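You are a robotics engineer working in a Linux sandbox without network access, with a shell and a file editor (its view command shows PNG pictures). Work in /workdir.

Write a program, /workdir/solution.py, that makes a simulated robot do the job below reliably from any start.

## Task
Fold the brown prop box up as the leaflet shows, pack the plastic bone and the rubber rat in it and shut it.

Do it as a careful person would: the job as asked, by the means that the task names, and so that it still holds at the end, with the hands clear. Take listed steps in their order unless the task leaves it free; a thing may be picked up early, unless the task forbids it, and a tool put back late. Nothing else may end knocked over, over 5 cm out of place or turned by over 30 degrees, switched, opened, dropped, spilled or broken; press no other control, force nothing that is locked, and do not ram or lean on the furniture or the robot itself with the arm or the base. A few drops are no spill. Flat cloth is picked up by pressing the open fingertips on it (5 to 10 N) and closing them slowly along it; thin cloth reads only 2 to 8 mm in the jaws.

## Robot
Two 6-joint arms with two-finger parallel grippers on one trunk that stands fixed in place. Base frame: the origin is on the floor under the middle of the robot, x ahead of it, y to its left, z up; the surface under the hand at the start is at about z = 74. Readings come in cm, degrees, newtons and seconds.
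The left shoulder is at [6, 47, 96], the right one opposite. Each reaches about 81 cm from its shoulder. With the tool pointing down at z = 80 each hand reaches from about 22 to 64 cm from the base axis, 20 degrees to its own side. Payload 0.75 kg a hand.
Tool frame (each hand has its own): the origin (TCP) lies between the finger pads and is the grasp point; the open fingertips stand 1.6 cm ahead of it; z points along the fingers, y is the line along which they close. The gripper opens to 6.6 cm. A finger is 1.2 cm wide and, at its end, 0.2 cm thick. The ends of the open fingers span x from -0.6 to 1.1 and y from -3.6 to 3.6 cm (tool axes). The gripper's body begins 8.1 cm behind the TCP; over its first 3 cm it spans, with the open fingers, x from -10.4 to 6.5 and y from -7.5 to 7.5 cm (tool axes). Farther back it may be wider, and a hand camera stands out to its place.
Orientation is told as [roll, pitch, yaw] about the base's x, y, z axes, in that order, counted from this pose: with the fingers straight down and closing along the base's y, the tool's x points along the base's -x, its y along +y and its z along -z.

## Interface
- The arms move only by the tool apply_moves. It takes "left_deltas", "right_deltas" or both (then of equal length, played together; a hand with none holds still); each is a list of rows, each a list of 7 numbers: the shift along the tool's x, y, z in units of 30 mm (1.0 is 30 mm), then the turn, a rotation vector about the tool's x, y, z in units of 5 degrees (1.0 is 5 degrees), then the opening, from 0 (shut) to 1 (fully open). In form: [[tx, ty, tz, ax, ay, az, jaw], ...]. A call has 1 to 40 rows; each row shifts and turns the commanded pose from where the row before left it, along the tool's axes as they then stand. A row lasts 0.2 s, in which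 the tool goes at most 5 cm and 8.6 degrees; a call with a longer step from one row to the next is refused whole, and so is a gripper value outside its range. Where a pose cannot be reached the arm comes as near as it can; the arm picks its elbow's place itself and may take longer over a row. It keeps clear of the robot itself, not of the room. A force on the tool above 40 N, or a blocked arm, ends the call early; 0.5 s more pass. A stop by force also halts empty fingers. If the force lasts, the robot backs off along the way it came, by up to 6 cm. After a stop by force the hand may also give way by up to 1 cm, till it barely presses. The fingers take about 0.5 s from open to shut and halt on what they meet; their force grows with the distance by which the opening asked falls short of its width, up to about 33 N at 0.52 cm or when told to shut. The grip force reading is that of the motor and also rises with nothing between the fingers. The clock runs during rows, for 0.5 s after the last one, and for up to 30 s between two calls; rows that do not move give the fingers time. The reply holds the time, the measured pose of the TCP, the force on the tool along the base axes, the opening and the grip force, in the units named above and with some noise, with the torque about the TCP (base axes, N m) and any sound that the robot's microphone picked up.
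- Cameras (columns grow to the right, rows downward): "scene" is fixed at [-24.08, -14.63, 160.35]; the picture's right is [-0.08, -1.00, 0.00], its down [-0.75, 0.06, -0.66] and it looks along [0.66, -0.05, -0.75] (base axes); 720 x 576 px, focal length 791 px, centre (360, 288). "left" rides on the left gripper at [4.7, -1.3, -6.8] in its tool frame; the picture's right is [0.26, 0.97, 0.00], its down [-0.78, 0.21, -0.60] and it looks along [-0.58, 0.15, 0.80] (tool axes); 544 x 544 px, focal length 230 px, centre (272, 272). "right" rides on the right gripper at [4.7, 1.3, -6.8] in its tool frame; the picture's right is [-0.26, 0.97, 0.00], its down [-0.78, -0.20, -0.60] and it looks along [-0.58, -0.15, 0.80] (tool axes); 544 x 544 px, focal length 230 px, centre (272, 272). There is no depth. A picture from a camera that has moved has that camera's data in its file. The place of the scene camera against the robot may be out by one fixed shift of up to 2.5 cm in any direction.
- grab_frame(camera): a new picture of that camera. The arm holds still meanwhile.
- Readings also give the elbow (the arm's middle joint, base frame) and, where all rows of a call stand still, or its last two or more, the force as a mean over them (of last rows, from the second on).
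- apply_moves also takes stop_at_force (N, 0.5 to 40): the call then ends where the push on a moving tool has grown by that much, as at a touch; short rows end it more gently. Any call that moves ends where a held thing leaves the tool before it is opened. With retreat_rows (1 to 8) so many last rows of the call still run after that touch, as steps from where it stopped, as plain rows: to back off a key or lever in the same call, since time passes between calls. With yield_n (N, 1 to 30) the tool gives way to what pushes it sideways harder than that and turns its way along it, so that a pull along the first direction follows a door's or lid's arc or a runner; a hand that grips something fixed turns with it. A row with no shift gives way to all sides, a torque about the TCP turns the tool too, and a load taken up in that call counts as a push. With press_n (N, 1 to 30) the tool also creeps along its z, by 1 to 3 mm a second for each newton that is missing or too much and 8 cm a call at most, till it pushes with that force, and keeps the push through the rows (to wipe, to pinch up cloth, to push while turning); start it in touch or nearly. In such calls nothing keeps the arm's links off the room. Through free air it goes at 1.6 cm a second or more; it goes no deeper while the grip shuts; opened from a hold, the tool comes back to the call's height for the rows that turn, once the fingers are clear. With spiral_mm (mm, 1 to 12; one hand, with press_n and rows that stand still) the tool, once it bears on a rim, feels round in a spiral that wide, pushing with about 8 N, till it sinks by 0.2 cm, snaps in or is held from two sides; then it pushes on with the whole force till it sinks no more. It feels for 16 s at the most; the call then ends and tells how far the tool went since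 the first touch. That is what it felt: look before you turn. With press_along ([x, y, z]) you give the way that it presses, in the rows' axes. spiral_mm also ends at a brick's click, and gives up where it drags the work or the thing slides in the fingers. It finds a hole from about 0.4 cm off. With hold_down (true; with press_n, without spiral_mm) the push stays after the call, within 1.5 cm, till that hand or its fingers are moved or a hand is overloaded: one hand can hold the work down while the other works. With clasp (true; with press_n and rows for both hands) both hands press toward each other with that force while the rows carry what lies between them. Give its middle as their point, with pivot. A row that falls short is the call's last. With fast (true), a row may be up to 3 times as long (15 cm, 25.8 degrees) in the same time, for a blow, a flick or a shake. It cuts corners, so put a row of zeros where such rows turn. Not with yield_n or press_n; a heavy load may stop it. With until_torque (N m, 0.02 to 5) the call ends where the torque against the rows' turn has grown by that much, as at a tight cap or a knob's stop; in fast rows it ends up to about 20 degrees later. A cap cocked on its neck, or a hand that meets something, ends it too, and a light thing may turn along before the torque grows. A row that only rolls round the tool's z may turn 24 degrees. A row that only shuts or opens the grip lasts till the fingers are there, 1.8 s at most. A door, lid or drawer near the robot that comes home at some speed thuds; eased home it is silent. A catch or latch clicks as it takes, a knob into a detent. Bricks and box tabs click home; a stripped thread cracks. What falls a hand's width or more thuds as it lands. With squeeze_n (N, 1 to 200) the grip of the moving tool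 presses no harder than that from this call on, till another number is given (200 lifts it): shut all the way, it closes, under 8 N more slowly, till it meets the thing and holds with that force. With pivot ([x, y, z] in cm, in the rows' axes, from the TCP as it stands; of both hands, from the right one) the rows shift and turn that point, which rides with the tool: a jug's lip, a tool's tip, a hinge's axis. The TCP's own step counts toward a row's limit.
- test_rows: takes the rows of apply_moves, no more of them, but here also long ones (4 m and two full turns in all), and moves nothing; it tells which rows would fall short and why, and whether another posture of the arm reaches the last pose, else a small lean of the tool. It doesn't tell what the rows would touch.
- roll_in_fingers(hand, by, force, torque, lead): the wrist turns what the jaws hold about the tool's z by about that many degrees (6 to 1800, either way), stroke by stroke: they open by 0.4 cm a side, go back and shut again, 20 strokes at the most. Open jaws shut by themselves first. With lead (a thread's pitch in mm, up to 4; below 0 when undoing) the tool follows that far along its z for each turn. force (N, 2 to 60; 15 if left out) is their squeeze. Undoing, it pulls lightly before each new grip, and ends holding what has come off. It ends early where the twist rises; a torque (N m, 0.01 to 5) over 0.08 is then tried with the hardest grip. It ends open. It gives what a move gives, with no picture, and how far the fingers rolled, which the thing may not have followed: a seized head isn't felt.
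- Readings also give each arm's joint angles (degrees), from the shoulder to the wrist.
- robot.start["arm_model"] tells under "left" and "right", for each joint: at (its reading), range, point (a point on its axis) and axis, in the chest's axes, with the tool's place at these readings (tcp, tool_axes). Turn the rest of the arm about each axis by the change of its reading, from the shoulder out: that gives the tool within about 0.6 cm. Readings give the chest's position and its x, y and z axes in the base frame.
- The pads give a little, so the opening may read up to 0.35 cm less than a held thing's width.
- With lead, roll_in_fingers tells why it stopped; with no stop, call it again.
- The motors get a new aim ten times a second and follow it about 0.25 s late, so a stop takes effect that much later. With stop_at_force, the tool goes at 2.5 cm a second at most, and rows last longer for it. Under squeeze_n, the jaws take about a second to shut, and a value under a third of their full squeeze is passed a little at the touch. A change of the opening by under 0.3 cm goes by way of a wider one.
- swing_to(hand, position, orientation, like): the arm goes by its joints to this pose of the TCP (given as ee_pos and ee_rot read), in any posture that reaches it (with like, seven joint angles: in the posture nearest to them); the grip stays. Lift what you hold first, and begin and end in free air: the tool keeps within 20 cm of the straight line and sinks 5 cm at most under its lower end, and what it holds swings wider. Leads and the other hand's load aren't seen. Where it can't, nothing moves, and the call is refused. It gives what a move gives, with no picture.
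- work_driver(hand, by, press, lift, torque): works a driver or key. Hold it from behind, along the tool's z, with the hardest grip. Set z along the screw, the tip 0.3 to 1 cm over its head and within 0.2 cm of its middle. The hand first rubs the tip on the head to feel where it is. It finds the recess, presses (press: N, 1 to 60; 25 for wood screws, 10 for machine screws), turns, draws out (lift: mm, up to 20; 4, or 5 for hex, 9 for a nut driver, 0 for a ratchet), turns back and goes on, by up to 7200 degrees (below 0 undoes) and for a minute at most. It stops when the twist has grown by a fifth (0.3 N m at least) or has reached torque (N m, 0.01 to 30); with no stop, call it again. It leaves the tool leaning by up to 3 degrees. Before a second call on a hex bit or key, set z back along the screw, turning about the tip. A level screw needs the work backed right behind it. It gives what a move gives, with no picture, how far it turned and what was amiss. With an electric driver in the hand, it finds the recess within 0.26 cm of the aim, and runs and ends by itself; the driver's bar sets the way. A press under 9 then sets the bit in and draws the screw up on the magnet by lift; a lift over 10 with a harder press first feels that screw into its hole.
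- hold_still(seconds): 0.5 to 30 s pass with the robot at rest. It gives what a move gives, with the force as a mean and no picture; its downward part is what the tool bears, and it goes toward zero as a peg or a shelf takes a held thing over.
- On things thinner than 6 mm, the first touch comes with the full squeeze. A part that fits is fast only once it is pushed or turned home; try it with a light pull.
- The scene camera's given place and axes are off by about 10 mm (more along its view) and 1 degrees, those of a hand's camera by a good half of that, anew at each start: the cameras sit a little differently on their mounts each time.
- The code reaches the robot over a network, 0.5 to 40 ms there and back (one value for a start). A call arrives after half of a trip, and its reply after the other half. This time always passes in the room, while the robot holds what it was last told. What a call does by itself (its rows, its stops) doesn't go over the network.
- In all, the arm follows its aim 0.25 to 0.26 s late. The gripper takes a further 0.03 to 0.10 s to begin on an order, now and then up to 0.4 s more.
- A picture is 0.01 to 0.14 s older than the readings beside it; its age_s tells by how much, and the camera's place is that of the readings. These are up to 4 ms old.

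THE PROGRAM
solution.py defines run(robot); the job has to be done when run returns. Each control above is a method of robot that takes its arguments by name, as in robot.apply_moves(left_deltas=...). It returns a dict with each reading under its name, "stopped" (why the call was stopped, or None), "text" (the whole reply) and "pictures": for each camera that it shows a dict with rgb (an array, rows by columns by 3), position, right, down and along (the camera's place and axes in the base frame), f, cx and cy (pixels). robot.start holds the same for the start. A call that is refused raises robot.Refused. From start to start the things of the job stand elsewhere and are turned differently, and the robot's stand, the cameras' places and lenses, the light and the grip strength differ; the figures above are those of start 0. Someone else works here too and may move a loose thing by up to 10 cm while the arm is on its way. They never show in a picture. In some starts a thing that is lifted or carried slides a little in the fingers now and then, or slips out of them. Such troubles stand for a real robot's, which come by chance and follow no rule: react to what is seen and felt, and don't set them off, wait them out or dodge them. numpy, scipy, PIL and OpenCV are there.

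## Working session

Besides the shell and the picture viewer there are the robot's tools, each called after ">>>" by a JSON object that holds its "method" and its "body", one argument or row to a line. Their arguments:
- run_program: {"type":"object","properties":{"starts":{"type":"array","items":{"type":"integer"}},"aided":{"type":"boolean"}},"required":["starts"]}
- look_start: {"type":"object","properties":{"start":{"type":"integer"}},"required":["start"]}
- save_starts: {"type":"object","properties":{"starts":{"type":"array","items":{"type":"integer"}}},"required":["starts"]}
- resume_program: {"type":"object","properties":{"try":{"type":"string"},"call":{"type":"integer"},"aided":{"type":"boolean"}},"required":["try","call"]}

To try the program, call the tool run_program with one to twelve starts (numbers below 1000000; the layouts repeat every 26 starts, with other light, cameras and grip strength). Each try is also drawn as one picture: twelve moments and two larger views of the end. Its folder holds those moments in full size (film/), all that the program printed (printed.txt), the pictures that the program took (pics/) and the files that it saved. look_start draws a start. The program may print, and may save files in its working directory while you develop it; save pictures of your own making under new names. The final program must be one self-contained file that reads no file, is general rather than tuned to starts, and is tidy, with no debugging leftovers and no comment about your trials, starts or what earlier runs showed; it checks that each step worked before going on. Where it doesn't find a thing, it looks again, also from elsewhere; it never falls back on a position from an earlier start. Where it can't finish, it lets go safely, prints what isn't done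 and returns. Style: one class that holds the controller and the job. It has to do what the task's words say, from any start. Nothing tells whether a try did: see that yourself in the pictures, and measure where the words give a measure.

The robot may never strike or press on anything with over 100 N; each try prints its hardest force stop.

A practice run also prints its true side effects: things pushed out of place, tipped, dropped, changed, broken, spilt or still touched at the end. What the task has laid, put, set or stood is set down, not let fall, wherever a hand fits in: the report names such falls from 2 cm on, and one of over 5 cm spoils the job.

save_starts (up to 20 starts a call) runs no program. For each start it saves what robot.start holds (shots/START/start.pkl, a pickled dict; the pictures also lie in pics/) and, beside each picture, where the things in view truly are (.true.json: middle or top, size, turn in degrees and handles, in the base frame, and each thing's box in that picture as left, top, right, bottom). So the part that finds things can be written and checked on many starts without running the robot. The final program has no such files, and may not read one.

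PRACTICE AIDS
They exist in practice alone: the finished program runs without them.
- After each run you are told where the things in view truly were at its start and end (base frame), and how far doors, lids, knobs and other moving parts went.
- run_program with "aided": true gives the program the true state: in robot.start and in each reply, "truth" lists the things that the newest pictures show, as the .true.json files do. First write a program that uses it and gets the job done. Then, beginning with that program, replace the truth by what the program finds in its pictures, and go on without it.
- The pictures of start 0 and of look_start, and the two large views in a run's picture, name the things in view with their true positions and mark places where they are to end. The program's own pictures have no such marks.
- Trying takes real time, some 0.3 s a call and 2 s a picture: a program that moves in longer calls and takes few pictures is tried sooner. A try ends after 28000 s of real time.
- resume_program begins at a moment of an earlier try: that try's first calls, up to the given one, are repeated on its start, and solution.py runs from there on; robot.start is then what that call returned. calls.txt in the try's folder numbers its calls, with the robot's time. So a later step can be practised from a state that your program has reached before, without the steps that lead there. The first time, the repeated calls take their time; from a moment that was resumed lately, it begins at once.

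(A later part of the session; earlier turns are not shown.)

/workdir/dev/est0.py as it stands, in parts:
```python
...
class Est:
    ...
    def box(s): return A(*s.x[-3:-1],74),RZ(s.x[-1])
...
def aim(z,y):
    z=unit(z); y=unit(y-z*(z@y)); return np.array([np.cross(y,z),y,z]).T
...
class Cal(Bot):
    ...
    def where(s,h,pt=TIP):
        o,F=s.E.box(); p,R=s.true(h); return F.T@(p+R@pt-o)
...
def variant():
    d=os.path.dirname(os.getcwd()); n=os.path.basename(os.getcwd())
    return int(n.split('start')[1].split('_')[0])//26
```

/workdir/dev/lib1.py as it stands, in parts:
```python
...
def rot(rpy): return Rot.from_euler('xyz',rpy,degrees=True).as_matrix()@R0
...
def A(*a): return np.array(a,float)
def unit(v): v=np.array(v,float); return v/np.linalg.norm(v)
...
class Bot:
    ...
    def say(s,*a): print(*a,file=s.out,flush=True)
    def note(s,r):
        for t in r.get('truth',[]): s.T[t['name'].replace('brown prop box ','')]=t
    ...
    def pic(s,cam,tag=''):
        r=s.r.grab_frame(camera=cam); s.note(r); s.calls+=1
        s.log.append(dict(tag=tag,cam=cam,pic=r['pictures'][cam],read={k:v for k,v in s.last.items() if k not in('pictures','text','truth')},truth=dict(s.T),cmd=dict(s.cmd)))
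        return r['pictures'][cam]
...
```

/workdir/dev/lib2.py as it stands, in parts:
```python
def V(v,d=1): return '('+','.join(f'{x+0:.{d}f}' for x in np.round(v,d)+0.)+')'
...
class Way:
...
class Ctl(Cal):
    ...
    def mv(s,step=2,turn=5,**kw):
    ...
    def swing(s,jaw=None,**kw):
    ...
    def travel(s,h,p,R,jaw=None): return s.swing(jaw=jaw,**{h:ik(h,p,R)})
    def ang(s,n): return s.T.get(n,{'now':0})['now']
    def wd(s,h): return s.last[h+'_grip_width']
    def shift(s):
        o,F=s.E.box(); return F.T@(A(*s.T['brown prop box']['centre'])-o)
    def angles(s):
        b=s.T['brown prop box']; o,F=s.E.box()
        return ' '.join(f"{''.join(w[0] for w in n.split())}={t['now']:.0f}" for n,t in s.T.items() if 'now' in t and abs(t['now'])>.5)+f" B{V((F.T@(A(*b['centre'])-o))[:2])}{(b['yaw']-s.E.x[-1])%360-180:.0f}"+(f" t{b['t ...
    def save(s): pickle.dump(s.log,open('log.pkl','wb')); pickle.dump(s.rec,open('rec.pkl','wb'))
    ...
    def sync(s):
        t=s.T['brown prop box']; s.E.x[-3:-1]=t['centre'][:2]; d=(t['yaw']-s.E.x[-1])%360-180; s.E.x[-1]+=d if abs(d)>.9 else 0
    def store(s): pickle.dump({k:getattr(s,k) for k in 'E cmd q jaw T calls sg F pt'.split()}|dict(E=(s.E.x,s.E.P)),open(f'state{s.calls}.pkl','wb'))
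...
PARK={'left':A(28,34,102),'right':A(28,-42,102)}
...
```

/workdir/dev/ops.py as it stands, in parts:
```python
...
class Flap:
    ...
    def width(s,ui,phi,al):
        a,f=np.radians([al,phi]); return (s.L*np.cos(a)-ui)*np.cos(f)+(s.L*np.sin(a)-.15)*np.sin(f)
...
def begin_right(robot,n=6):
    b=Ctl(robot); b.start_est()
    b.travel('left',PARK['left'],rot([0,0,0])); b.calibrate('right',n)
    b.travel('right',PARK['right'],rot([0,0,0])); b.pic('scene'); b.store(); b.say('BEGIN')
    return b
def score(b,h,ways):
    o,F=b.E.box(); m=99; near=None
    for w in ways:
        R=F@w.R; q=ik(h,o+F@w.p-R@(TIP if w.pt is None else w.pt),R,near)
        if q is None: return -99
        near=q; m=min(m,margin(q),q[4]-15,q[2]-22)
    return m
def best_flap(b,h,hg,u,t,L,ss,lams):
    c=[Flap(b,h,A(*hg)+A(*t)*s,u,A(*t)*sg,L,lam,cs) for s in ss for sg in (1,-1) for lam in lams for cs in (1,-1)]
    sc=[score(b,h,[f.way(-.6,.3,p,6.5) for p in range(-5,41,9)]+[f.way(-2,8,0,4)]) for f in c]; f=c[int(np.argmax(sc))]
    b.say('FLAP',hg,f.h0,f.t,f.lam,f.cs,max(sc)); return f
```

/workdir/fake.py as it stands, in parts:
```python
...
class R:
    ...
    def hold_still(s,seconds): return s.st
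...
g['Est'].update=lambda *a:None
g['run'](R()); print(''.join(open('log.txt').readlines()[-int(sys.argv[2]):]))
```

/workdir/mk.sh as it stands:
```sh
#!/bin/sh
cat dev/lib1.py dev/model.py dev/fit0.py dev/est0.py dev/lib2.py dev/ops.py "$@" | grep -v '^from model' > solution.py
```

View /workdir/v/leaf.png

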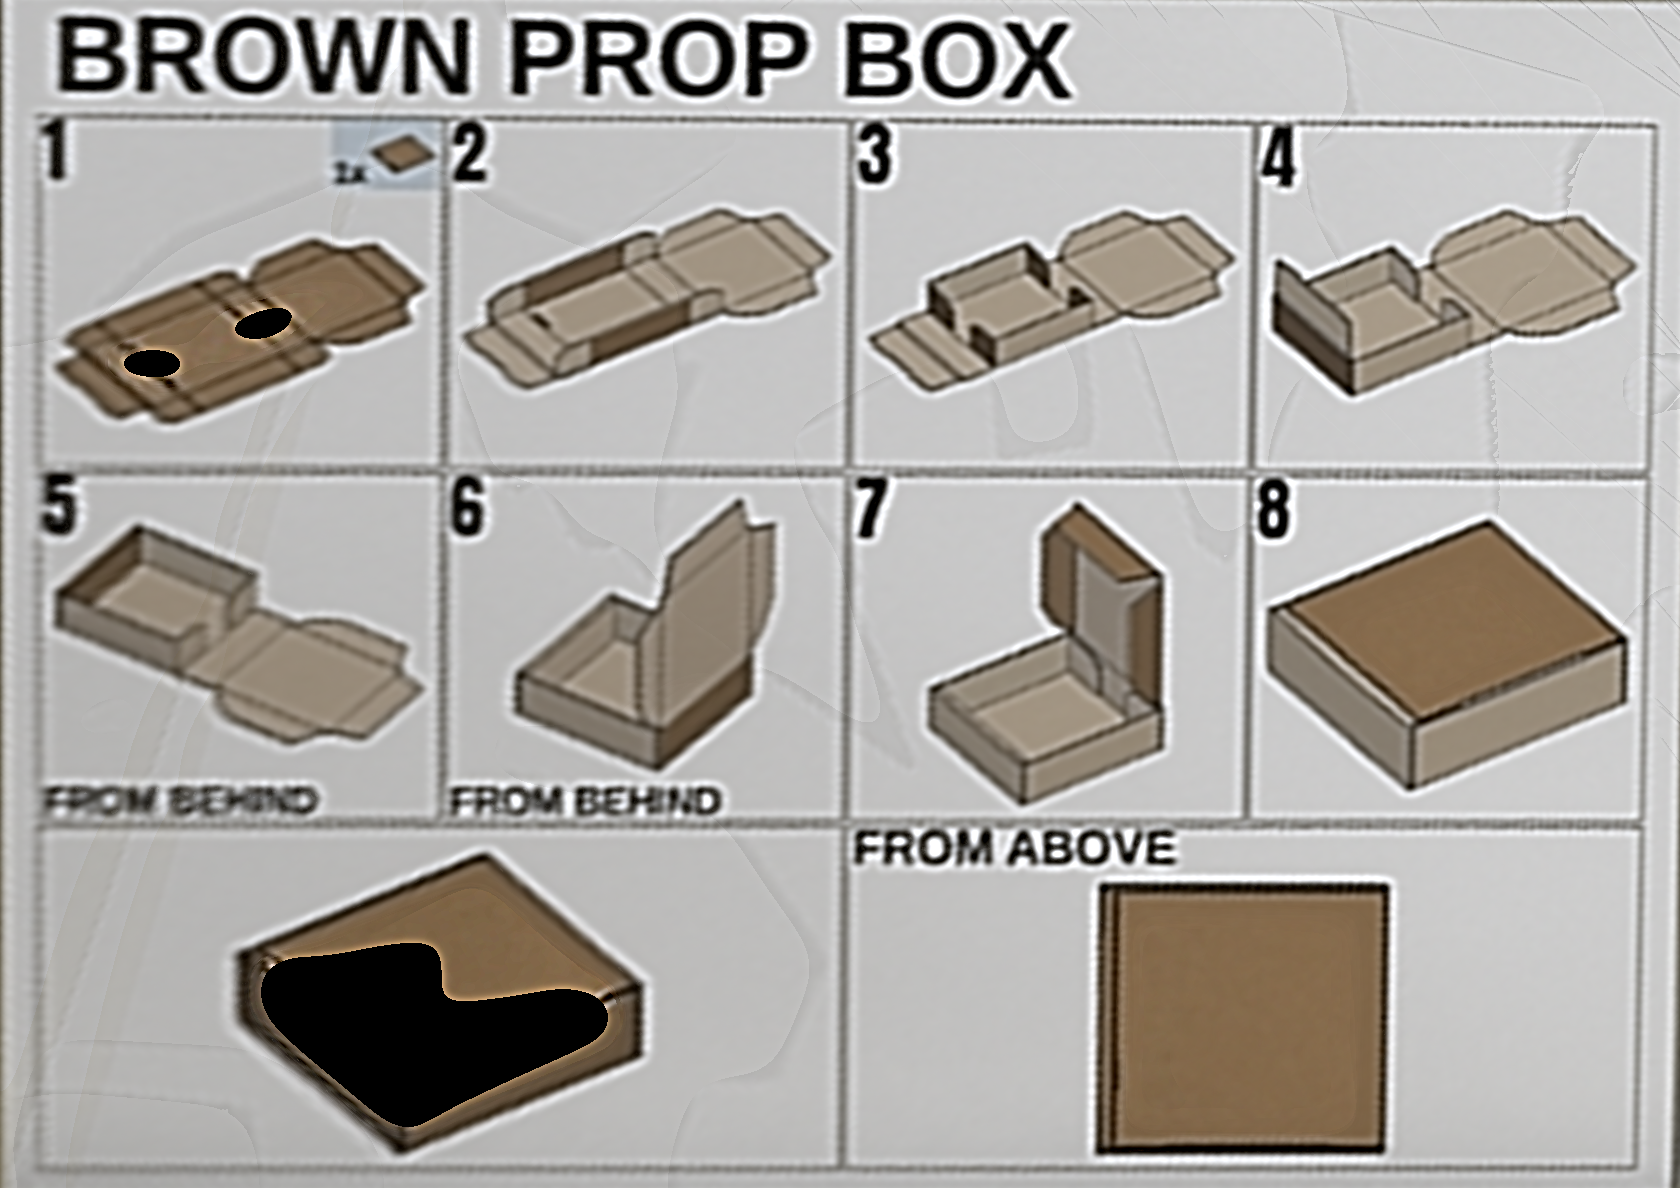

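View /workdir/v/maps.png

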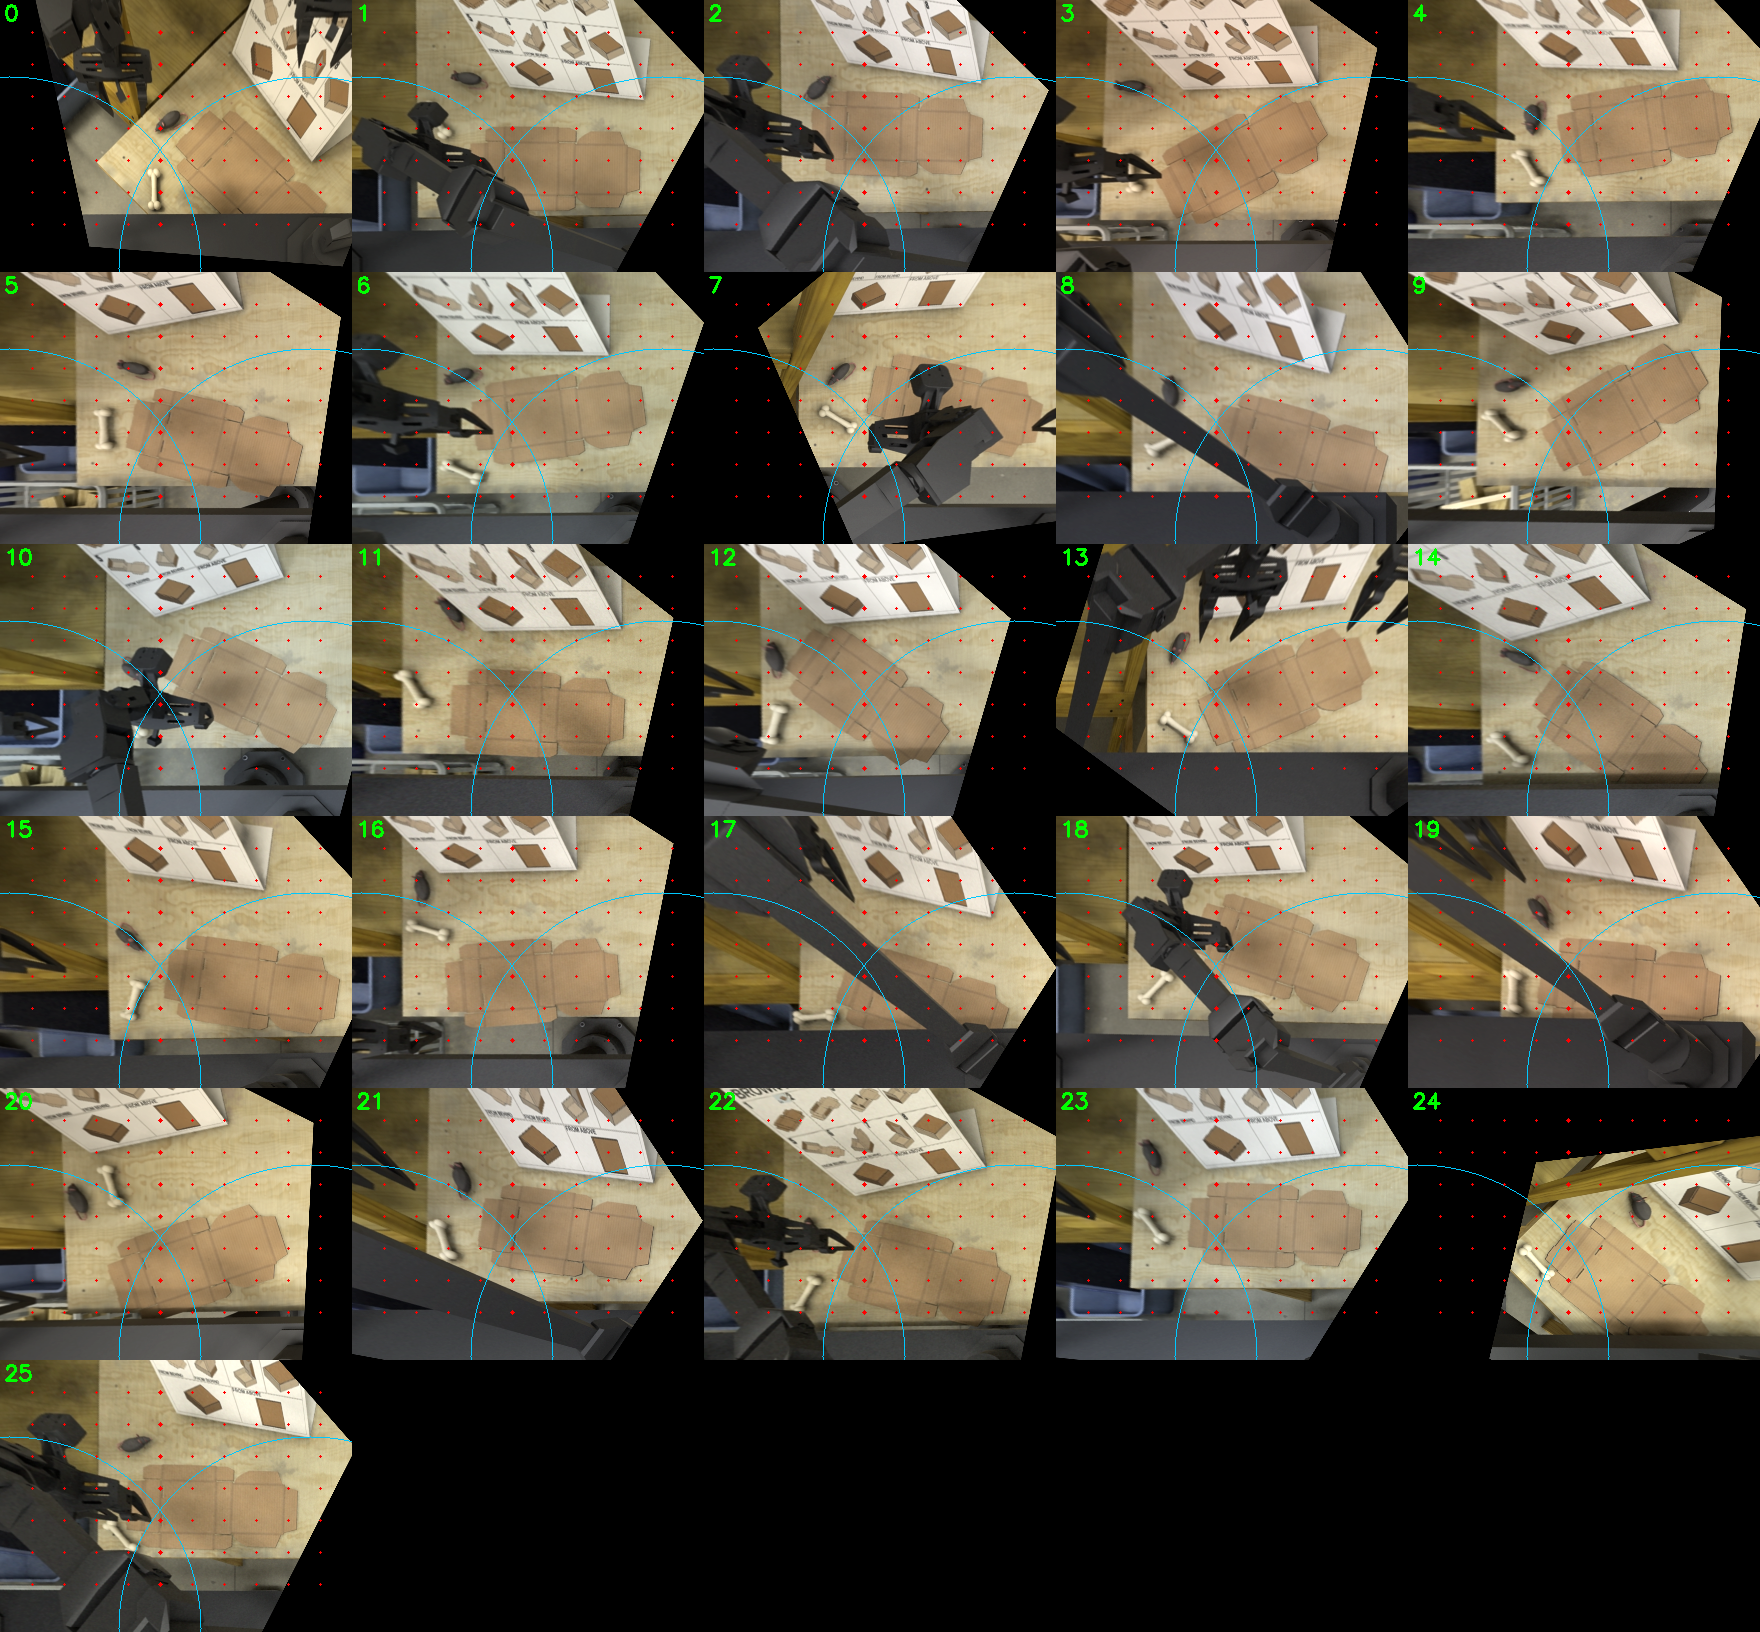

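View /workdir/runs/016_start15/film.png

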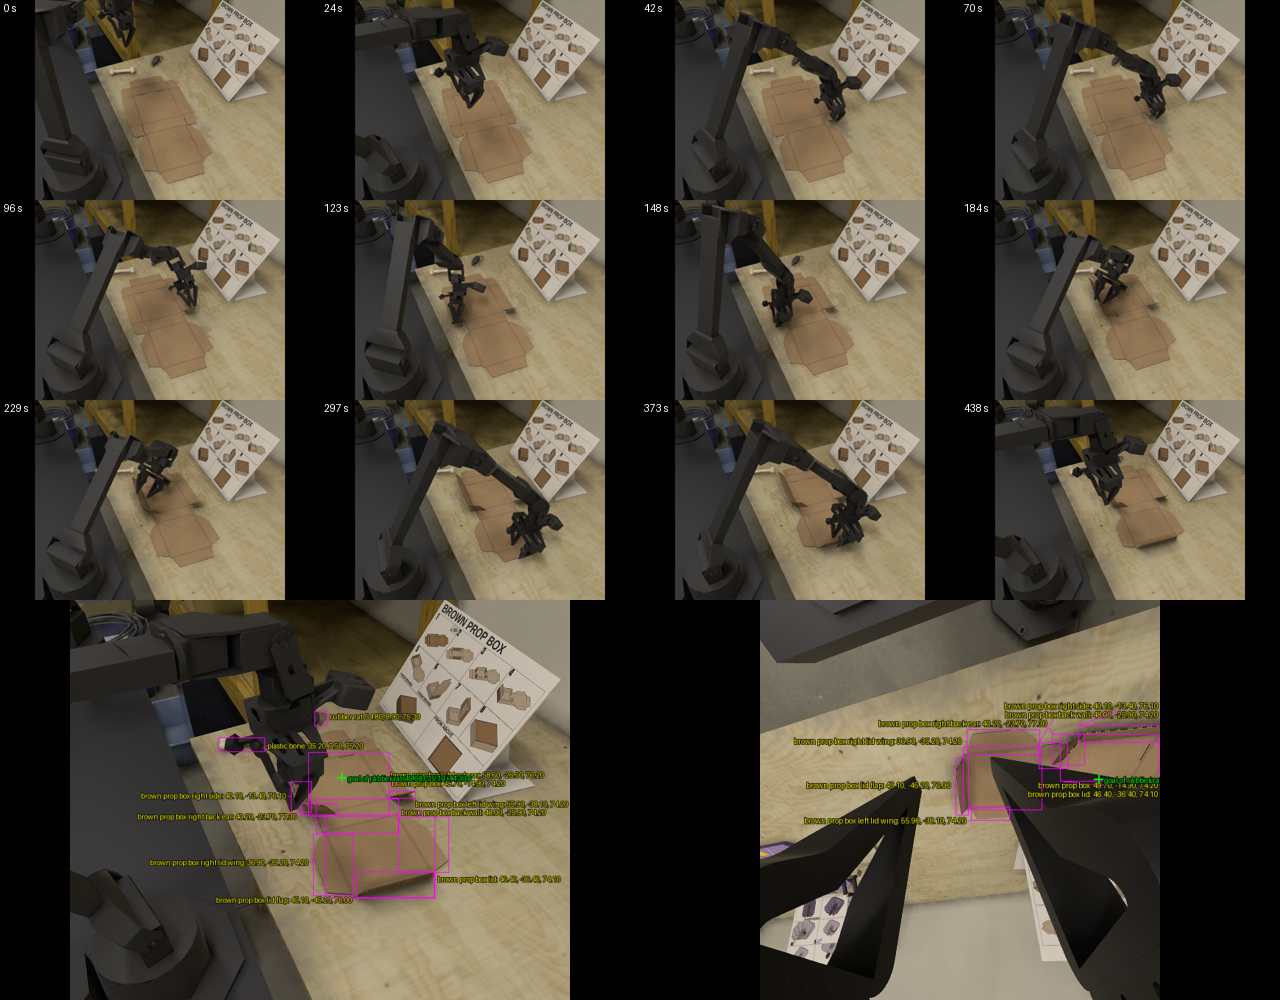

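```bash
cd /workdir; cat > dev/ops3.py <<'EOF'
def cs_(a): a=np.radians(a); return A(np.cos(a),np.sin(a))
def M(b,h,w,**k): return b.mv(**{h:w},**{'tag':'-',**k})
def st(b,h): return f"F{V(b.E.box()[1].T@b.last[h+'_force'],0)}g{b.last[h+'_grip_force']:.0f}"
def gap(f,ui,phi,al,L=None):
    """opening at which the outer finger touches the panel"""
    c=cs_(phi); up=cs_(phi+90); P=np.linspace(0,L or f.L,50)[:,None]*cs_(al)+.15*cs_(al-90)-[ui,.1]
    ok=P@up>min(0,(P@up).max()-.01); return (P[ok]@c).max()
def over(f,ui,z=9,W=6.59):
    f.b.sync(); f.b.swing(**{f.h:f.way(ui,z,0,W)},tag='-'); f.b.pic(f.h)
def stroke(f,name,ui=-.5,sq=8,F=18,top=42,al=None,turn=3.5):
    b,h=f.b,f.h; b.sync(); a0=b.ang(name); al=a0 if al is None else al
    p0=0 if al>12 else -2.3
    w0=f.width(ui,p0,al); W=min(6.59,w0+1); c=w0-1.5
    M(b,h,[f.way(ui,max(1.5,al/10),1,W),f.way(ui,1.2,1,W)]); M(b,h,[f.way(ui,.2,1,W,F=3,n=3),f.way(ui,.2,p0,W,F=F,n=4)])
    M(b,h,[f.way(ui,.2,p0,w0,c,F,n=1),f.way(ui,.2,p0,w0,c,F,n=6)],squeeze_n=sq,step=9); w1=b.wd(h)
    M(b,h,[f.way(ui,.2,p0+3,w0,c,F,n=3),f.way(ui,.2,top,w0-.15,c,F*.7)],turn=turn); a=b.angles(); w=b.wd(h)
    M(b,h,[f.way(ui,.3,top,W,F=F/2,n=1),f.way(ui,.3,top,W,F=F/2,n=2),f.way(ui,2,top,W,n=3),f.way(ui,5,15,W)])
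    b.say(f'#{b.calls} stroke {name} {a0} w{w1-w0:.1f} {w-w0:.1f} [{a}] -> {b.angles()}')
def fold(f,name,ui,table,F=18,sq=30,hold=0,marks=2):
    """table: (panel angle, roll, force)"""
    b,h=f.b,f.h; b.sync(); a0=b.ang(name); W=min(6.59,gap(f,ui,0,a0)+1)
    M(b,h,[f.way(ui,f.L*cs_(a0)[1]+1.5,0,W),f.way(ui,1.2,0,W)]); M(b,h,[f.way(ui,.2,0,W,F=3,n=3),f.way(ui,.2,0,W,F=F,n=3)])
    T=np.array([(a0,0,F)]+[t for t in table if t[0]>a0+4]); out=f'fold {name} {ui} {a0} {st(b,h)}:'
    def P(a,k=1):
        phi=np.interp(a,T[:,0],T[:,1]); w=min(6.59,gap(f,ui,phi,a)); return f.way(ui,.2,phi,w,max(0,w-.2*k),np.interp(a,T[:,0],T[:,2])*(1 if k else .7))
    As=np.linspace(a0,T[-1,0],int((T[-1,0]-a0)/5)+2)
    for part in np.array_split(As,marks):
        r=M(b,h,[P(a) for a in part],squeeze_n=sq,learn=0); out+=f" {part[-1]:.0f}:{b.ang(name):.0f}{st(b,h)}d{b.shift()@f.u:.1f}z{b.where(h,f.way(0,0,0,0).pt)[2]-P(part[-1]).p[2]:.1f}"
        if r['stopped']: break
    if hold: b.last=b.r.hold_still(seconds=hold); b.note(b.last); b.calls+=1
    M(b,h,[P(a,0) for a in As[::-2] if .6*(b.ang(name)-14)-3<a<=part[-1]]+[f.way(ui,.2,0,W,F=F/2,n=3)],learn=0); M(b,h,[f.way(ui,1,0,W,n=3),f.way(ui,7,0,W)])
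    b.say(f'#{b.calls}',out,'->',b.angles())
def ear_ways(sx,sy,tilt,flip,P=(-1.9,-4.1),roll=7,end=140):
    H=A(sx*8.15,sy*8.33); S=A(sx,sy); p=H+S*P
    def way(a,r,z=.2,F=0,off=.3,n=None):
        o=H+S*(r*cs_(90+a)+off*cs_(a)); d=o-p; c=A(*unit(d)*cs_(roll)[0],cs_(roll)[1]); w=min(6.59,np.linalg.norm(d))
        R=aim(A(*tilt,-1),c*flip); R=aim(R[:,2]-c*(c@R[:,2]),c*flip)
        return Way(A(*p,z)+c*w/2,R,F=(0,0,-F),jaw=w/6.59,pt=A(.25,0,1.65),n=n)
    return way
def sweep(b,h,sx,sy,name,F=18,end=135,hold=0,P=(-1.9,-4.1)):
    b.sync(); rad=lambda a:np.interp(a,[0,30,70,140],[1.7,2,2.8,3.2]); As=np.arange(0,end+1,7.5)
    c=[(score(b,h,[w(a,rad(a)) for a in As[::3]]+[w(0,1.7,8)])-abs(t)*40,t,fl,w) for t in(0,.1,.2,-.1) for fl in(1,-1) for w in [ear_ways(sx,sy,(t,0),fl,P)]]
    sc,t,fl,w=max(c,key=lambda x:x[0]); b.swing(**{h:w(0,1.3,9,off=1)},tag='-'); b.pic(h); b.sync(); out=f'sweep {name} {sc:.0f} {t}'
    M(b,h,[w(0,1.3,6,off=1),w(0,1.3,1.2,off=1)]); M(b,h,[w(0,1.3,F=3,off=1,n=3),w(0,1.3,F=F,off=1,n=3)]); out+=st(b,h)
    for part in np.array_split(As,3):
        M(b,h,[w(a,rad(a),F=F) for a in part],squeeze_n=20,learn=0); out+=f" {part[-1]:.0f}:{b.ang(name):.0f}{st(b,h)}{V(b.shift()[:2])}"
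    if hold: b.last=b.r.hold_still(seconds=hold); b.note(b.last); b.calls+=1
    M(b,h,[w(a,rad(a),F=F) for a in As[::-2] if a>50],learn=0); M(b,h,[w(52,rad(52),1,n=4),w(52,rad(52),8)])
    b.say(f'#{b.calls}',out,'->',b.angles())
EOF
cat > dev/e15.py <<'EOF'
def wall(b,sx,nm,v):
    h='right'; lam=10
    f=best_flap(b,h,(sx*10.7,-8.32),(0,-1),(1,0),5.68,(0,),(lam,)); over(f,-.3); stroke(f,nm+' back ear',ui=-.3,top=[42,42,35,42][v])
    d=[1.5,2.3,2.,1.][v]
    f=best_flap(b,h,(sx*8.15,-8.32-d),(sx,0),(0,1),4.77,(0,),(lam,)); over(f,-1.2); stroke(f,nm+' side',ui=-1.2,sq=11,top=36)
    f=best_flap(b,h,(sx*8.15,0),(sx,0),(0,1),4.9,(0,),(lam,)); over(f,-1)
    for k in range(2):
        if b.ang(nm+' side')<29: stroke(f,nm+' side',ui=-1,sq=11)
    if b.ang(nm+' side')<25: return False
    fold(f,nm+' side',-1.5,[(75,0,18),(132,42,20)],hold=5,marks=3)
    ui=max(-5.2,4.9*cs_(b.ang(nm+' side'))[0]-6.05)
    T=[(85,5,18),(100,25,18),(120,36,20),(145,36,22),(165,24,24)]
    fold(f,nm+' side',ui,T,hold=5,marks=4)
    if b.ang(nm+' side')<87: fold(f,nm+' side',max(-5.4,4.9*cs_(b.ang(nm+' side'))[0]-6.05),T,hold=5,marks=4)
    return True
def run(robot):
    b=begin_right(robot); v=variant()%4
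    try:
        ok=[wall(b,1,'left',v),wall(b,-1,'right',v)]; b.pic('scene'); b.store()
        for sx,nm,o in ((1,'left',ok[0]),(-1,'right',ok[1])):
            if o:
                for sy,n in((-1,'back'),(1,'front')): sweep(b,'right',sx,sy,f'{nm} {n} ear',hold=3)
    except RuntimeError as e: b.say(e)
    b.travel('right',PARK['right'],rot([0,0,0])); b.pic('scene'); b.store(); b.save()
EOF
./mk.sh dev/ops3.py dev/e15.py; python3 - <<'EOF'
import re
s=open('/workdir/fake.py').read()
s=s.replace("g['run'](R())","if len(sys.argv)>3: exec(sys.argv[3],g)\ng['run'](R())")
open('/workdir/fake.py','w').write(s)
EOF
python3 fake.py 15 30 "Ctl.ang=lambda s,n:76" | cut -c1-200
```

```text
look right None
#8  r (-4.4,1.0,10.6) e(-0.1,-0.2,-0.7) F(-1,0,0) w6.6 |  B(0.0,0.0)0 
look right None
#10  r (-4.9,2.2,13.0) e(-0.1,0.1,0.9) F(-1,0,0) w6.6 |  B(0.0,0.0)0 
look right None
#12  r (4.5,3.9,6.8) e(-0.1,-0.3,-0.9) F(-1,0,0) w6.6 |  B(0.0,0.0)0 
look right None
#14  r (-9.6,-23.2,26.2) e(-0.4,-0.1,-0.2) F(-1,0,0) w6.6 |  B(0.0,0.0)0 
BEGIN
FLAP (10.7, -8.32) [10.7  -8.32  0.  ] [1. 0. 0.] 10 1 16.79382139477804
#22 stroke left back ear 76 w-1.5 -1.5 [ B(0.0,0.0)0] ->  B(0.0,0.0)0
FLAP (8.15, -9.82) [ 8.15 -9.82  0.  ] [-0. -1.  0.] 10 -1 17.50421317322116
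#29 stroke left side 76 w-1.5 -1.5 [ B(0.0,0.0)0] ->  B(0.0,0.0)0
FLAP (8.15, 0) [8.15 0.   0.  ] [-0. -1.  0.] 10 -1 15.392191343566779
#39 fold left side -1.5 76 F(-1,0,0)g0: 95:76F(-1,0,0)g0d0.0z-0.4 113:76F(-1,0,0)g0d0.0z-0.7 132:76F(-1,0,0)g0d0.0z-2.8 ->  B(0.0,0.0)0
#48 fold left side -4.864582711561628 76 F(-1,0,0)g0: 96:76F(-1,0,0)g0d0.0z-0.9 120:76F(-1,0,0)g0d0.0z-3.0 145:76F(-1,0,0)g0d0.0z-3.3 165:76F(-1,0,0)g0d0.0z-3.1 ->  B(0.0,0.0)0
#57 fold left side -4.864582711561628 76 F(-1,0,0)g0: 96:76F(-1,0,0)g0d0.0z-1.0 120:76F(-1,0,0)g0d0.0z-3.1 145:76F(-1,0,0)g0d0.0z-3.4 165:76F(-1,0,0)g0d0.0z-3.1 ->  B(0.0,0.0)0
FLAP (-10.7, -8.32) [-10.7   -8.32   0.  ] [-1. -0.  0.] 10 -1 17.565879071844726
#64 stroke right back ear 76 w-1.5 -1.5 [ B(0.0,0.0)0] ->  B(0.0,0.0)0
FLAP (-8.15, -9.82) [-8.15 -9.82  0.  ] [-0. -1.  0.] 10 -1 19.481754507943847
#71 stroke right side 76 w-1.5 -1.5 [ B(0.0,0.0)0] ->  B(0.0,0.0)0
FLAP (-8.15, 0) [-8.15  0.    0.  ] [-0. -1.  0.] 10 -1 24.048542672207788
#81 fold right side -1.5 76 F(-1,0,0)g0: 95:76F(-1,0,0)g0d0.0z-1.7 113:76F(-1,0,0)g0d0.0z-1.9 132:76F(-1,0,0)g0d0.0z-2.2 ->  B(0.0,0.0)0
#90 fold right side -4.864582711561628 76 F(-1,0,0)g0: 96:76F(-1,0,0)g0d0.0z-1.7 120:76F(-1,0,0)g0d0.0z-2.1 145:76F(-1,0,0)g0d0.0z-2.5 165:76F(-1,0,0)g0d0.0z-0.9 ->  B(0.0,0.0)0
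#99 fold right side -4.864582711561628 76 F(-1,0,0)g0: 96:76F(-1,0,0)g0d0.0z-1.7 120:76F(-1,0,0)g0d0.0z-2.1 145:76F(-1,0,0)g0d0.0z-2.5 165:76F(-1,0,0)g0d0.0z-0.9 ->  B(0.0,0.0)0
#110 sweep left back ear 30 0F(-1,0,0)g0 45:76F(-1,0,0)g0(0.0,0.0) 90:76F(-1,0,0)g0(0.0,0.0) 135:76F(-1,0,0)g0(0.0,0.0) ->  B(0.0,0.0)0
#120 sweep left front ear 23 0F(-1,0,0)g0 45:76F(-1,0,0)g0(0.0,0.0) 90:76F(-1,0,0)g0(0.0,0.0) 135:76F(-1,0,0)g0(0.0,0.0) ->  B(0.0,0.0)0
#130 sweep right back ear 26 -0.1F(-1,0,0)g0 45:76F(-1,0,0)g0(0.0,0.0) 90:76F(-1,0,0)g0(0.0,0.0) 135:76F(-1,0,0)g0(0.0,0.0) ->  B(0.0,0.0)0
#140 sweep right front ear 21 0F(-1,0,0)g0 45:76F(-1,0,0)g0(0.0,0.0) 90:76F(-1,0,0)g0(0.0,0.0) 135:76F(-1,0,0)g0(0.0,0.0) ->  B(0.0,0.0)0
#141  r (-9.5,-23.4,26.0) e(-0.2,-0.3,-0.3) F(-1,0,0) w5.8 |  B(0.0,0.0)0 
```

>>> {"method": "run_program", "body": {
  "starts": [15,41,67,93],
  "aided": true
}}

```text
start 15: the program ran to its end; ended at 262 s after 112 calls; force stops 4, the hardest at 40 N; side effects: none; picture: runs/018_start15/film.png
truly, at the start (base frame, cm): brown prop box middle [40.5, -20.6, 74.1], turned 171.0 degrees; plastic bone middle [35.2, 7.5, 75.2], turned -18.0 degrees; brown prop box inside top [40.4, -20.7, 74.3], turned 171.0 degrees; rubber rat middle [54.8, 8.9, 75.3], turned -136.0 degrees; brown prop box right side middle [30.0, -18.8, 74.1], turned to 0.0 degrees (shut 90.0, open 0.0); brown prop box right front ear middle [31.8, -7.7, 74.1], turned to -0.0 degrees (shut 90.0, open 0.0); brown prop box front wall middle [42.3, -9.6, 74.1], turned to -0.0 degrees (shut 90.0, open 0.0); brown prop box wall top middle [42.7, -6.8, 74.1], turned to -0.0 degrees (shut 90.0, open 0.0); brown prop box right back ear middle [28.2,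 -29.8, 74.1], turned to 0.0 degrees (shut 90.0, open 0.0); brown prop box inner wall middle [43.2, -4.1, 74.1], turned to 0.0 degrees (shut 90.0, open 0.0); brown prop box back wall middle [38.6, -31.5, 74.1], turned to -0.0 degrees (shut 90.0, open 0.0); brown prop box left side middle [50.9, -22.3, 74.1], turned to 0.0 degrees (shut 90.0, open 0.0); brown prop box left front ear middle [52.8, -11.2, 74.1], turned to -0.0 degrees (shut 90.0, open 0.0); brown prop box left back ear middle [49.1, -33.2, 74.1], turned to 0.0 degrees (shut 90.0, open 0.0); brown prop box right lid wing middle [27.4, -40.8, 74.1], turned to 0.0 degrees (shut 90.0, open 0.0); brown prop box lid middle [36.9, -42.0, 74.1], turned to 0.0 degrees (shut 90.0, open 0.0)
truly, at the end (base frame, cm): brown prop box middle [44.4, -20.0, 74.1], turned 165.0 degrees; plastic bone middle [35.2, 7.5, 75.2], turned -18.0 degrees; brown prop box inside top [44.3, -20.2, 74.3], turned 165.0 degrees; rubber rat middle [54.8, 8.9, 75.3], turned -136.0 degrees; brown prop box right lid wing middle [29.3, -38.8, 74.2], turned to 0.3 degrees (shut 90.0, open 0.0); brown prop box right back ear middle [32.5, -28.2, 76.3], turned to 10.3 degrees (shut 90.0, open 0.0); brown prop box lid middle [38.7, -41.0, 74.1], turned to -0.0 degrees (shut 90.0, open 0.0); brown prop box lid flap middle [36.0, -50.8, 74.2], turned to 0.0 degrees (shut 90.0, open 0.0); brown prop box back wall middle [41.5, -30.8, 74.1], turned to -0.0 degrees (shut 90.0, open 0.0); brown prop box left lid wing middle [47.9, -43.8, 74.2], turned to 0.2 degrees (shut 90.0, open 0.0); brown prop box left back ear middle [51.3, -33.2, 75.8], turned to 18.1 degrees (shut 90.0, open 0.0); brown prop box right side middle [35.0, -17.5, 76.0],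 turned to 49.4 degrees (shut 90.0, open 0.0); brown prop box left side middle [54.5, -22.8, 75.1], turned to 21.5 degrees (shut 90.0, open 0.0); brown prop box right front ear middle [37.9, -6.6, 76.0], turned to -1.3 degrees (shut 90.0, open 0.0)
truly, parts that move: brown prop box right side turns from 90 (shut) to 0 (open) degrees: 0 at the start, -0.4 to 114.8 on the way, 49.4 at the end; brown prop box right front ear turns from 90 (shut) to 0 (open) degrees: -0 at the start, -3.7 to 0.2 on the way, -1.3 at the end; brown prop box front wall turns from 90 (shut) to 0 (open) degrees: -0 at the start, -0 to 1 on the way, 0 at the end; brown prop box wall top turns from 90 (shut) to 0 (open) degrees: -0 at the start, -0.1 to 0.9 on the way, 0.5 at the end; brown prop box right back ear turns from 90 (shut) to 0 (open) degrees: 0 at the start, 0 to 49 on the way, 10.3 at the end; brown prop box inner wall turns from 90 (shut) to 0 (open) degrees: 0 at the start, -0.1 to 0 on the way, -0.1 at the end; brown prop box back wall turns from 90 (shut) to 0 (open) degrees: -0 at the start, -1.8 to 0.6 on the way, -0 at the end; brown prop box left side turns from 90 (shut) to 0 (open) degrees: 0 at the start, -0.2 to 51.8 on the way, 21.5 at the end

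start 41: the program ran to its end; ended at 279 s after 114 calls; force stops 9, the hardest at 60 N; side effects: none; picture: runs/018_start41/film.png
truly, at the start (base frame, cm): brown prop box middle [40.5, -20.6, 74.1], turned 171.0 degrees; plastic bone middle [35.2, 7.5, 75.2], turned -18.0 degrees; brown prop box inside top [40.4, -20.7, 74.3], turned 171.0 degrees; rubber rat middle [54.8, 8.9, 75.3], turned -136.0 degrees; brown prop box left back ear middle [49.1, -33.2, 74.1], turned to 0.0 degrees (shut 90.0, open 0.0); brown prop box back wall middle [38.6, -31.5, 74.1], turned to -0.0 degrees (shut 90.0, open 0.0); brown prop box left side middle [50.9, -22.3, 74.1], turned to 0.0 degrees (shut 90.0, open 0.0); brown prop box left lid wing middle [46.3, -43.9, 74.1], turned to 0.0 degrees (shut 90.0, open 0.0); brown prop box lid middle [36.9, -42.0, 74.1], turned to 0.0 degrees (shut 90.0, open 0.0); brown prop box right back ear middle [28.2, -29.8, 74.1], turned to 0.0 degrees (shut 90.0, open 0.0); brown prop box right side middle [30.0, -18.8, 74.1], turned to 0.0 degrees (shut 90.0, open 0.0); brown prop box left front ear middle [52.8, -11.2, 74.1], turned to -0.0 degrees (shut 90.0, open 0.0); brown prop box right lid wing middle [27.4, -40.8, 74.1], turned to 0.0 degrees (shut 90.0, open 0.0); brown prop box front wall middle [42.3, -9.6, 74.1], turned to -0.0 degrees (shut 90.0, open 0.0); brown prop box lid flap middle [35.3, -52.0, 74.1], turned to 0.0 degrees (shut 90.0, open 0.0); brown prop box wall top middle [42.7, -6.8, 74.1], turned to -0.0 degrees (shut 90.0, open 0.0)
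truly, at the end (base frame, cm): brown prop box middle [50.4, -22.3, 74.2], turned 157.0 degrees; brown prop box inside top [50.3, -22.5, 74.3], turned 157.0 degrees; rubber rat middle [54.8, 8.9, 75.3], turned -136.0 degrees; brown prop box right lid wing middle [32.9, -38.8, 74.2], turned to 1.4 degrees (shut 90.0, open 0.0); brown prop box right back ear middle [36.7, -28.4, 75.6], turned to 8.5 degrees (shut 90.0, open 0.0); brown prop box lid flap middle [37.8, -51.6, 74.2], turned to 0.1 degrees (shut 90.0, open 0.0); brown prop box lid middle [41.8, -42.3, 74.1], turned to 0.0 degrees (shut 90.0, open 0.0); brown prop box back wall middle [46.0, -32.5, 74.2], turned to -0.0 degrees (shut 90.0, open 0.0); brown prop box left lid wing middle [50.5, -46.4, 74.2], turned to 0.2 degrees (shut 90.0, open 0.0); brown prop box right side middle [40.9, -18.2, 75.2], turned to 25.4 degrees (shut 90.0, open 0.0); brown prop box left back ear middle [55.8, -36.5, 75.0], turned to 18.8 degrees (shut 90.0, open 0.0)
truly, parts that move: brown prop box left back ear turns from 90 (shut) to 0 (open) degrees: 0 at the start, 0 to 45 on the way, 18.8 at the end; brown prop box back wall turns from 90 (shut) to 0 (open) degrees: -0 at the start, -6.9 to 4.7 on the way, -0 at the end; brown prop box left side turns from 90 (shut) to 0 (open) degrees: 0 at the start, -0.4 to 2 on the way, 0.2 at the end; brown prop box left lid wing turns from 90 (shut) to 0 (open) degrees: 0 at the start, 0 to 0.2 on the way, 0.2 at the end; brown prop box lid turns from 90 (shut) to 0 (open) degrees: 0 at the start, -0.6 to 5.4 on the way, 0 at the end; brown prop box right back ear turns from 90 (shut) to 0 (open) degrees: 0 at the start, -0.1 to 47.8 on the way, 8.5 at the end; brown prop box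 right side turns from 90 (shut) to 0 (open) degrees: 0 at the start, 0 to 133.4 on the way, 25.4 at the end; brown prop box left front ear turns from 90 (shut) to 0 (open) degrees: -0 at the start, -0 to 1.4 on the way, 1 at the end

start 67: the program ran to its end; ended at 263 s after 111 calls; force stops 4, the hardest at 40 N; side effects: none; picture: runs/018_start67/film.png
truly, at the start (base frame, cm): brown prop box middle [40.5, -20.6, 74.1], turned 171.0 degrees; plastic bone middle [35.2, 7.5, 75.2], turned -18.0 degrees; brown prop box inside top [40.4, -20.7, 74.3], turned 171.0 degrees; rubber rat middle [54.8, 8.9, 75.3], turned -136.0 degrees; brown prop box right side middle [30.0, -18.8, 74.1], turned to 0.0 degrees (shut 90.0, open 0.0); brown prop box back wall middle [38.6, -31.5, 74.1], turned to -0.0 degrees (shut 90.0, open 0.0); brown prop box right back ear middle [28.2, -29.8, 74.1], turned to 0.0 degrees (shut 90.0, open 0.0); brown prop box front wall middle [42.3, -9.6, 74.1], turned to -0.0 degrees (shut 90.0, open 0.0); brown prop box right front ear middle [31.8, -7.7, 74.1], turned to -0.0 degrees (shut 90.0, open 0.0); brown prop box left side middle [50.9, -22.3, 74.1], turned to 0.0 degrees (shut 90.0, open 0.0); brown prop box wall top middle [42.7, -6.8, 74.1], turned to -0.0 degrees (shut 90.0, open 0.0); brown prop box left back ear middle [49.1, -33.2, 74.1], turned to 0.0 degrees (shut 90.0, open 0.0); brown prop box inner wall middle [43.2, -4.1, 74.1], turned to 0.0 degrees (shut 90.0, open 0.0); brown prop box left front ear middle [52.8, -11.2, 74.1], turned to -0.0 degrees (shut 90.0, open 0.0); brown prop box lid middle [36.9, -42.0, 74.1], turned to 0.0 degrees (shut 90.0, open 0.0); brown prop box right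 lid wing middle [27.4, -40.8, 74.1], turned to 0.0 degrees (shut 90.0, open 0.0)
truly, at the end (base frame, cm): brown prop box middle [46.6, -20.0, 74.2], turned 169.0 degrees; plastic bone middle [35.2, 7.5, 75.2], turned -18.0 degrees; brown prop box inside top [46.6, -20.2, 74.3], turned 169.0 degrees; rubber rat middle [54.8, 8.9, 75.3], turned -136.0 degrees; brown prop box right lid wing middle [33.0, -39.9, 74.2], turned to 1.4 degrees (shut 90.0, open 0.0); brown prop box right back ear middle [34.8, -29.0, 75.9], turned to 13.2 degrees (shut 90.0, open 0.0); brown prop box lid middle [42.5, -41.4, 74.1], turned to 0.0 degrees (shut 90.0, open 0.0); brown prop box lid flap middle [40.6, -51.3, 74.2], turned to 0.0 degrees (shut 90.0, open 0.0); brown prop box back wall middle [44.5, -31.0, 74.2], turned to -0.0 degrees (shut 90.0, open 0.0); brown prop box right side middle [36.6, -18.1, 75.4], turned to 30.3 degrees (shut 90.0, open 0.0); brown prop box left lid wing middle [51.9, -43.5, 74.2], turned to 0.2 degrees (shut 90.0, open 0.0); brown prop box left back ear middle [54.5, -32.8, 75.8], turned to 14.7 degrees (shut 90.0, open 0.0); brown prop box left side middle [56.9, -22.0, 75.1], turned to 23.3 degrees (shut 90.0, open 0.0); brown prop box right front ear middle [38.7, -7.1, 75.3], turned to -1.3 degrees (shut 90.0, open 0.0)
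truly, parts that move: brown prop box right side turns from 90 (shut) to 0 (open) degrees: 0 at the start, -0.3 to 113.1 on the way, 30.3 at the end; brown prop box back wall turns from 90 (shut) to 0 (open) degrees: -0 at the start, -6 to 5.3 on the way, -0 at the end; brown prop box right back ear turns from 90 (shut) to 0 (open) degrees: 0 at the start, 0 to 41.7 on the way, 13.2 at the end; brown prop box front wall turns from 90 (shut) to 0 (open) degrees: -0 at the start, -0 to 1.8 on the way, 0.2 at the end; brown prop box right front ear turns from 90 (shut) to 0 (open) degrees: -0 at the start, -1.6 to 0.2 on the way, -1.3 at the end; brown prop box left side turns from 90 (shut) to 0 (open) degrees: 0 at the start, -0.1 to 54.7 on the way, 23.3 at the end; brown prop box wall top turns from 90 (shut) to 0 (open) degrees: -0 at the start, -0.1 to 0.1 on the way, 0 at the end; brown prop box left back ear turns from 90 (shut) to 0 (open) degrees: 0 at the start, 0 to 38.6 on the way, 14.7 at the end

start 93: the program ran to its end; ended at 259 s after 116 calls; force stops 8, the hardest at 55 N; side effects: none; picture: runs/018_start93/film.png
truly, at the start (base frame, cm): brown prop box middle [40.5, -20.6, 74.1], turned 171.0 degrees; plastic bone middle [35.2, 7.5, 75.2], turned -18.0 degrees; brown prop box inside top [40.4, -20.7, 74.3], turned 171.0 degrees; rubber rat middle [54.8, 8.9, 75.3], turned -136.0 degrees; brown prop box back wall middle [38.6, -31.5, 74.1], turned to -0.0 degrees (shut 90.0, open 0.0); brown prop box left side middle [50.9, -22.3, 74.1], turned to 0.0 degrees (shut 90.0, open 0.0); brown prop box right side middle [30.0, -18.8, 74.1], turned to 0.0 degrees (shut 90.0, open 0.0); brown prop box left back ear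 middle [49.1, -33.2, 74.1], turned to 0.0 degrees (shut 90.0, open 0.0); brown prop box front wall middle [42.3, -9.6, 74.1], turned to -0.0 degrees (shut 90.0, open 0.0); brown prop box right back ear middle [28.2, -29.8, 74.1], turned to 0.0 degrees (shut 90.0, open 0.0); brown prop box inner wall middle [43.2, -4.1, 74.1], turned to 0.0 degrees (shut 90.0, open 0.0); brown prop box wall top middle [42.7, -6.8, 74.1], turned to -0.0 degrees (shut 90.0, open 0.0); brown prop box right front ear middle [31.8, -7.7, 74.1], turned to -0.0 degrees (shut 90.0, open 0.0); brown prop box left front ear middle [52.8, -11.2, 74.1], turned to -0.0 degrees (shut 90.0, open 0.0); brown prop box lid middle [36.9, -42.0, 74.1], turned to 0.0 degrees (shut 90.0, open 0.0); brown prop box left lid wing middle [46.3, -43.9, 74.1], turned to 0.0 degrees (shut 90.0, open 0.0)
truly, at the end (base frame, cm): brown prop box middle [35.6, -11.9, 74.2], turned 137.0 degrees; plastic bone middle [35.2, 8.7, 75.2], turned -7.0 degrees; brown prop box inside top [35.4, -12.0, 74.3], turned 137.0 degrees; rubber rat middle [54.8, 8.9, 75.3], turned -136.0 degrees; brown prop box left lid wing middle [27.5, -34.5, 74.2], turned to 1.4 degrees (shut 90.0, open 0.0); brown prop box left back ear middle [35.5, -27.0, 75.5], turned to -3.5 degrees (shut 90.0, open 0.0); brown prop box lid flap middle [13.8, -35.2, 74.1], turned to 0.0 degrees (shut 90.0, open 0.0); brown prop box lid middle [20.7, -27.8, 74.1], turned to -0.1 degrees (shut 90.0, open 0.0); brown prop box right front ear middle [35.5, 3.6, 74.2], turned to 0.6 degrees (shut 90.0, open 0.0); brown prop box back wall middle [28.0, -20.0, 74.2], turned to -0.1 degrees (shut 90.0, open 0.0); brown prop box right lid wing middle [13.5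, -21.4, 74.1], turned to -0.0 degrees (shut 90.0, open 0.0); brown prop box left side middle [43.0, -18.8, 75.6], turned to 34.8 degrees (shut 90.0, open 0.0); brown prop box inner wall middle [46.9, 0.3, 74.2], turned to -0.0 degrees (shut 90.0, open 0.0); brown prop box right side middle [27.8, -4.6, 74.2], turned to 0.1 degrees (shut 90.0, open 0.0); brown prop box wall top middle [45.1, -1.7, 74.2], turned to 0.1 degrees (shut 90.0, open 0.0); brown prop box front wall middle [43.2, -3.7, 74.2], turned to 0.1 degrees (shut 90.0, open 0.0)
truly, parts that move: brown prop box back wall turns from 90 (shut) to 0 (open) degrees: -0 at the start, -7.1 to 1.4 on the way, -0.1 at the end; brown prop box left side turns from 90 (shut) to 0 (open) degrees: 0 at the start, -0.2 to 157.6 on the way, 34.8 at the end; brown prop box right side turns from 90 (shut) to 0 (open) degrees: 0 at the start, -2.5 to 0.4 on the way, 0.1 at the end; brown prop box left back ear turns from 90 (shut) to 0 (open) degrees: 0 at the start, -61.2 to 44.5 on the way, -3.5 at the end; brown prop box front wall turns from 90 (shut) to 0 (open) degrees: -0 at the start, -0.2 to 1.6 on the way, 0.1 at the end; brown prop box right back ear turns from 90 (shut) to 0 (open) degrees: 0 at the start, -0.2 to 1.2 on the way, 0.3 at the end; brown prop box inner wall turns from 90 (shut) to 0 (open) degrees: 0 at the start, 0 to 0 on the way, -0 at the end; brown prop box wall top turns from 90 (shut) to 0 (open) degrees: -0 at the start, -0 to 0.2 on the way, 0.1 at the end
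```

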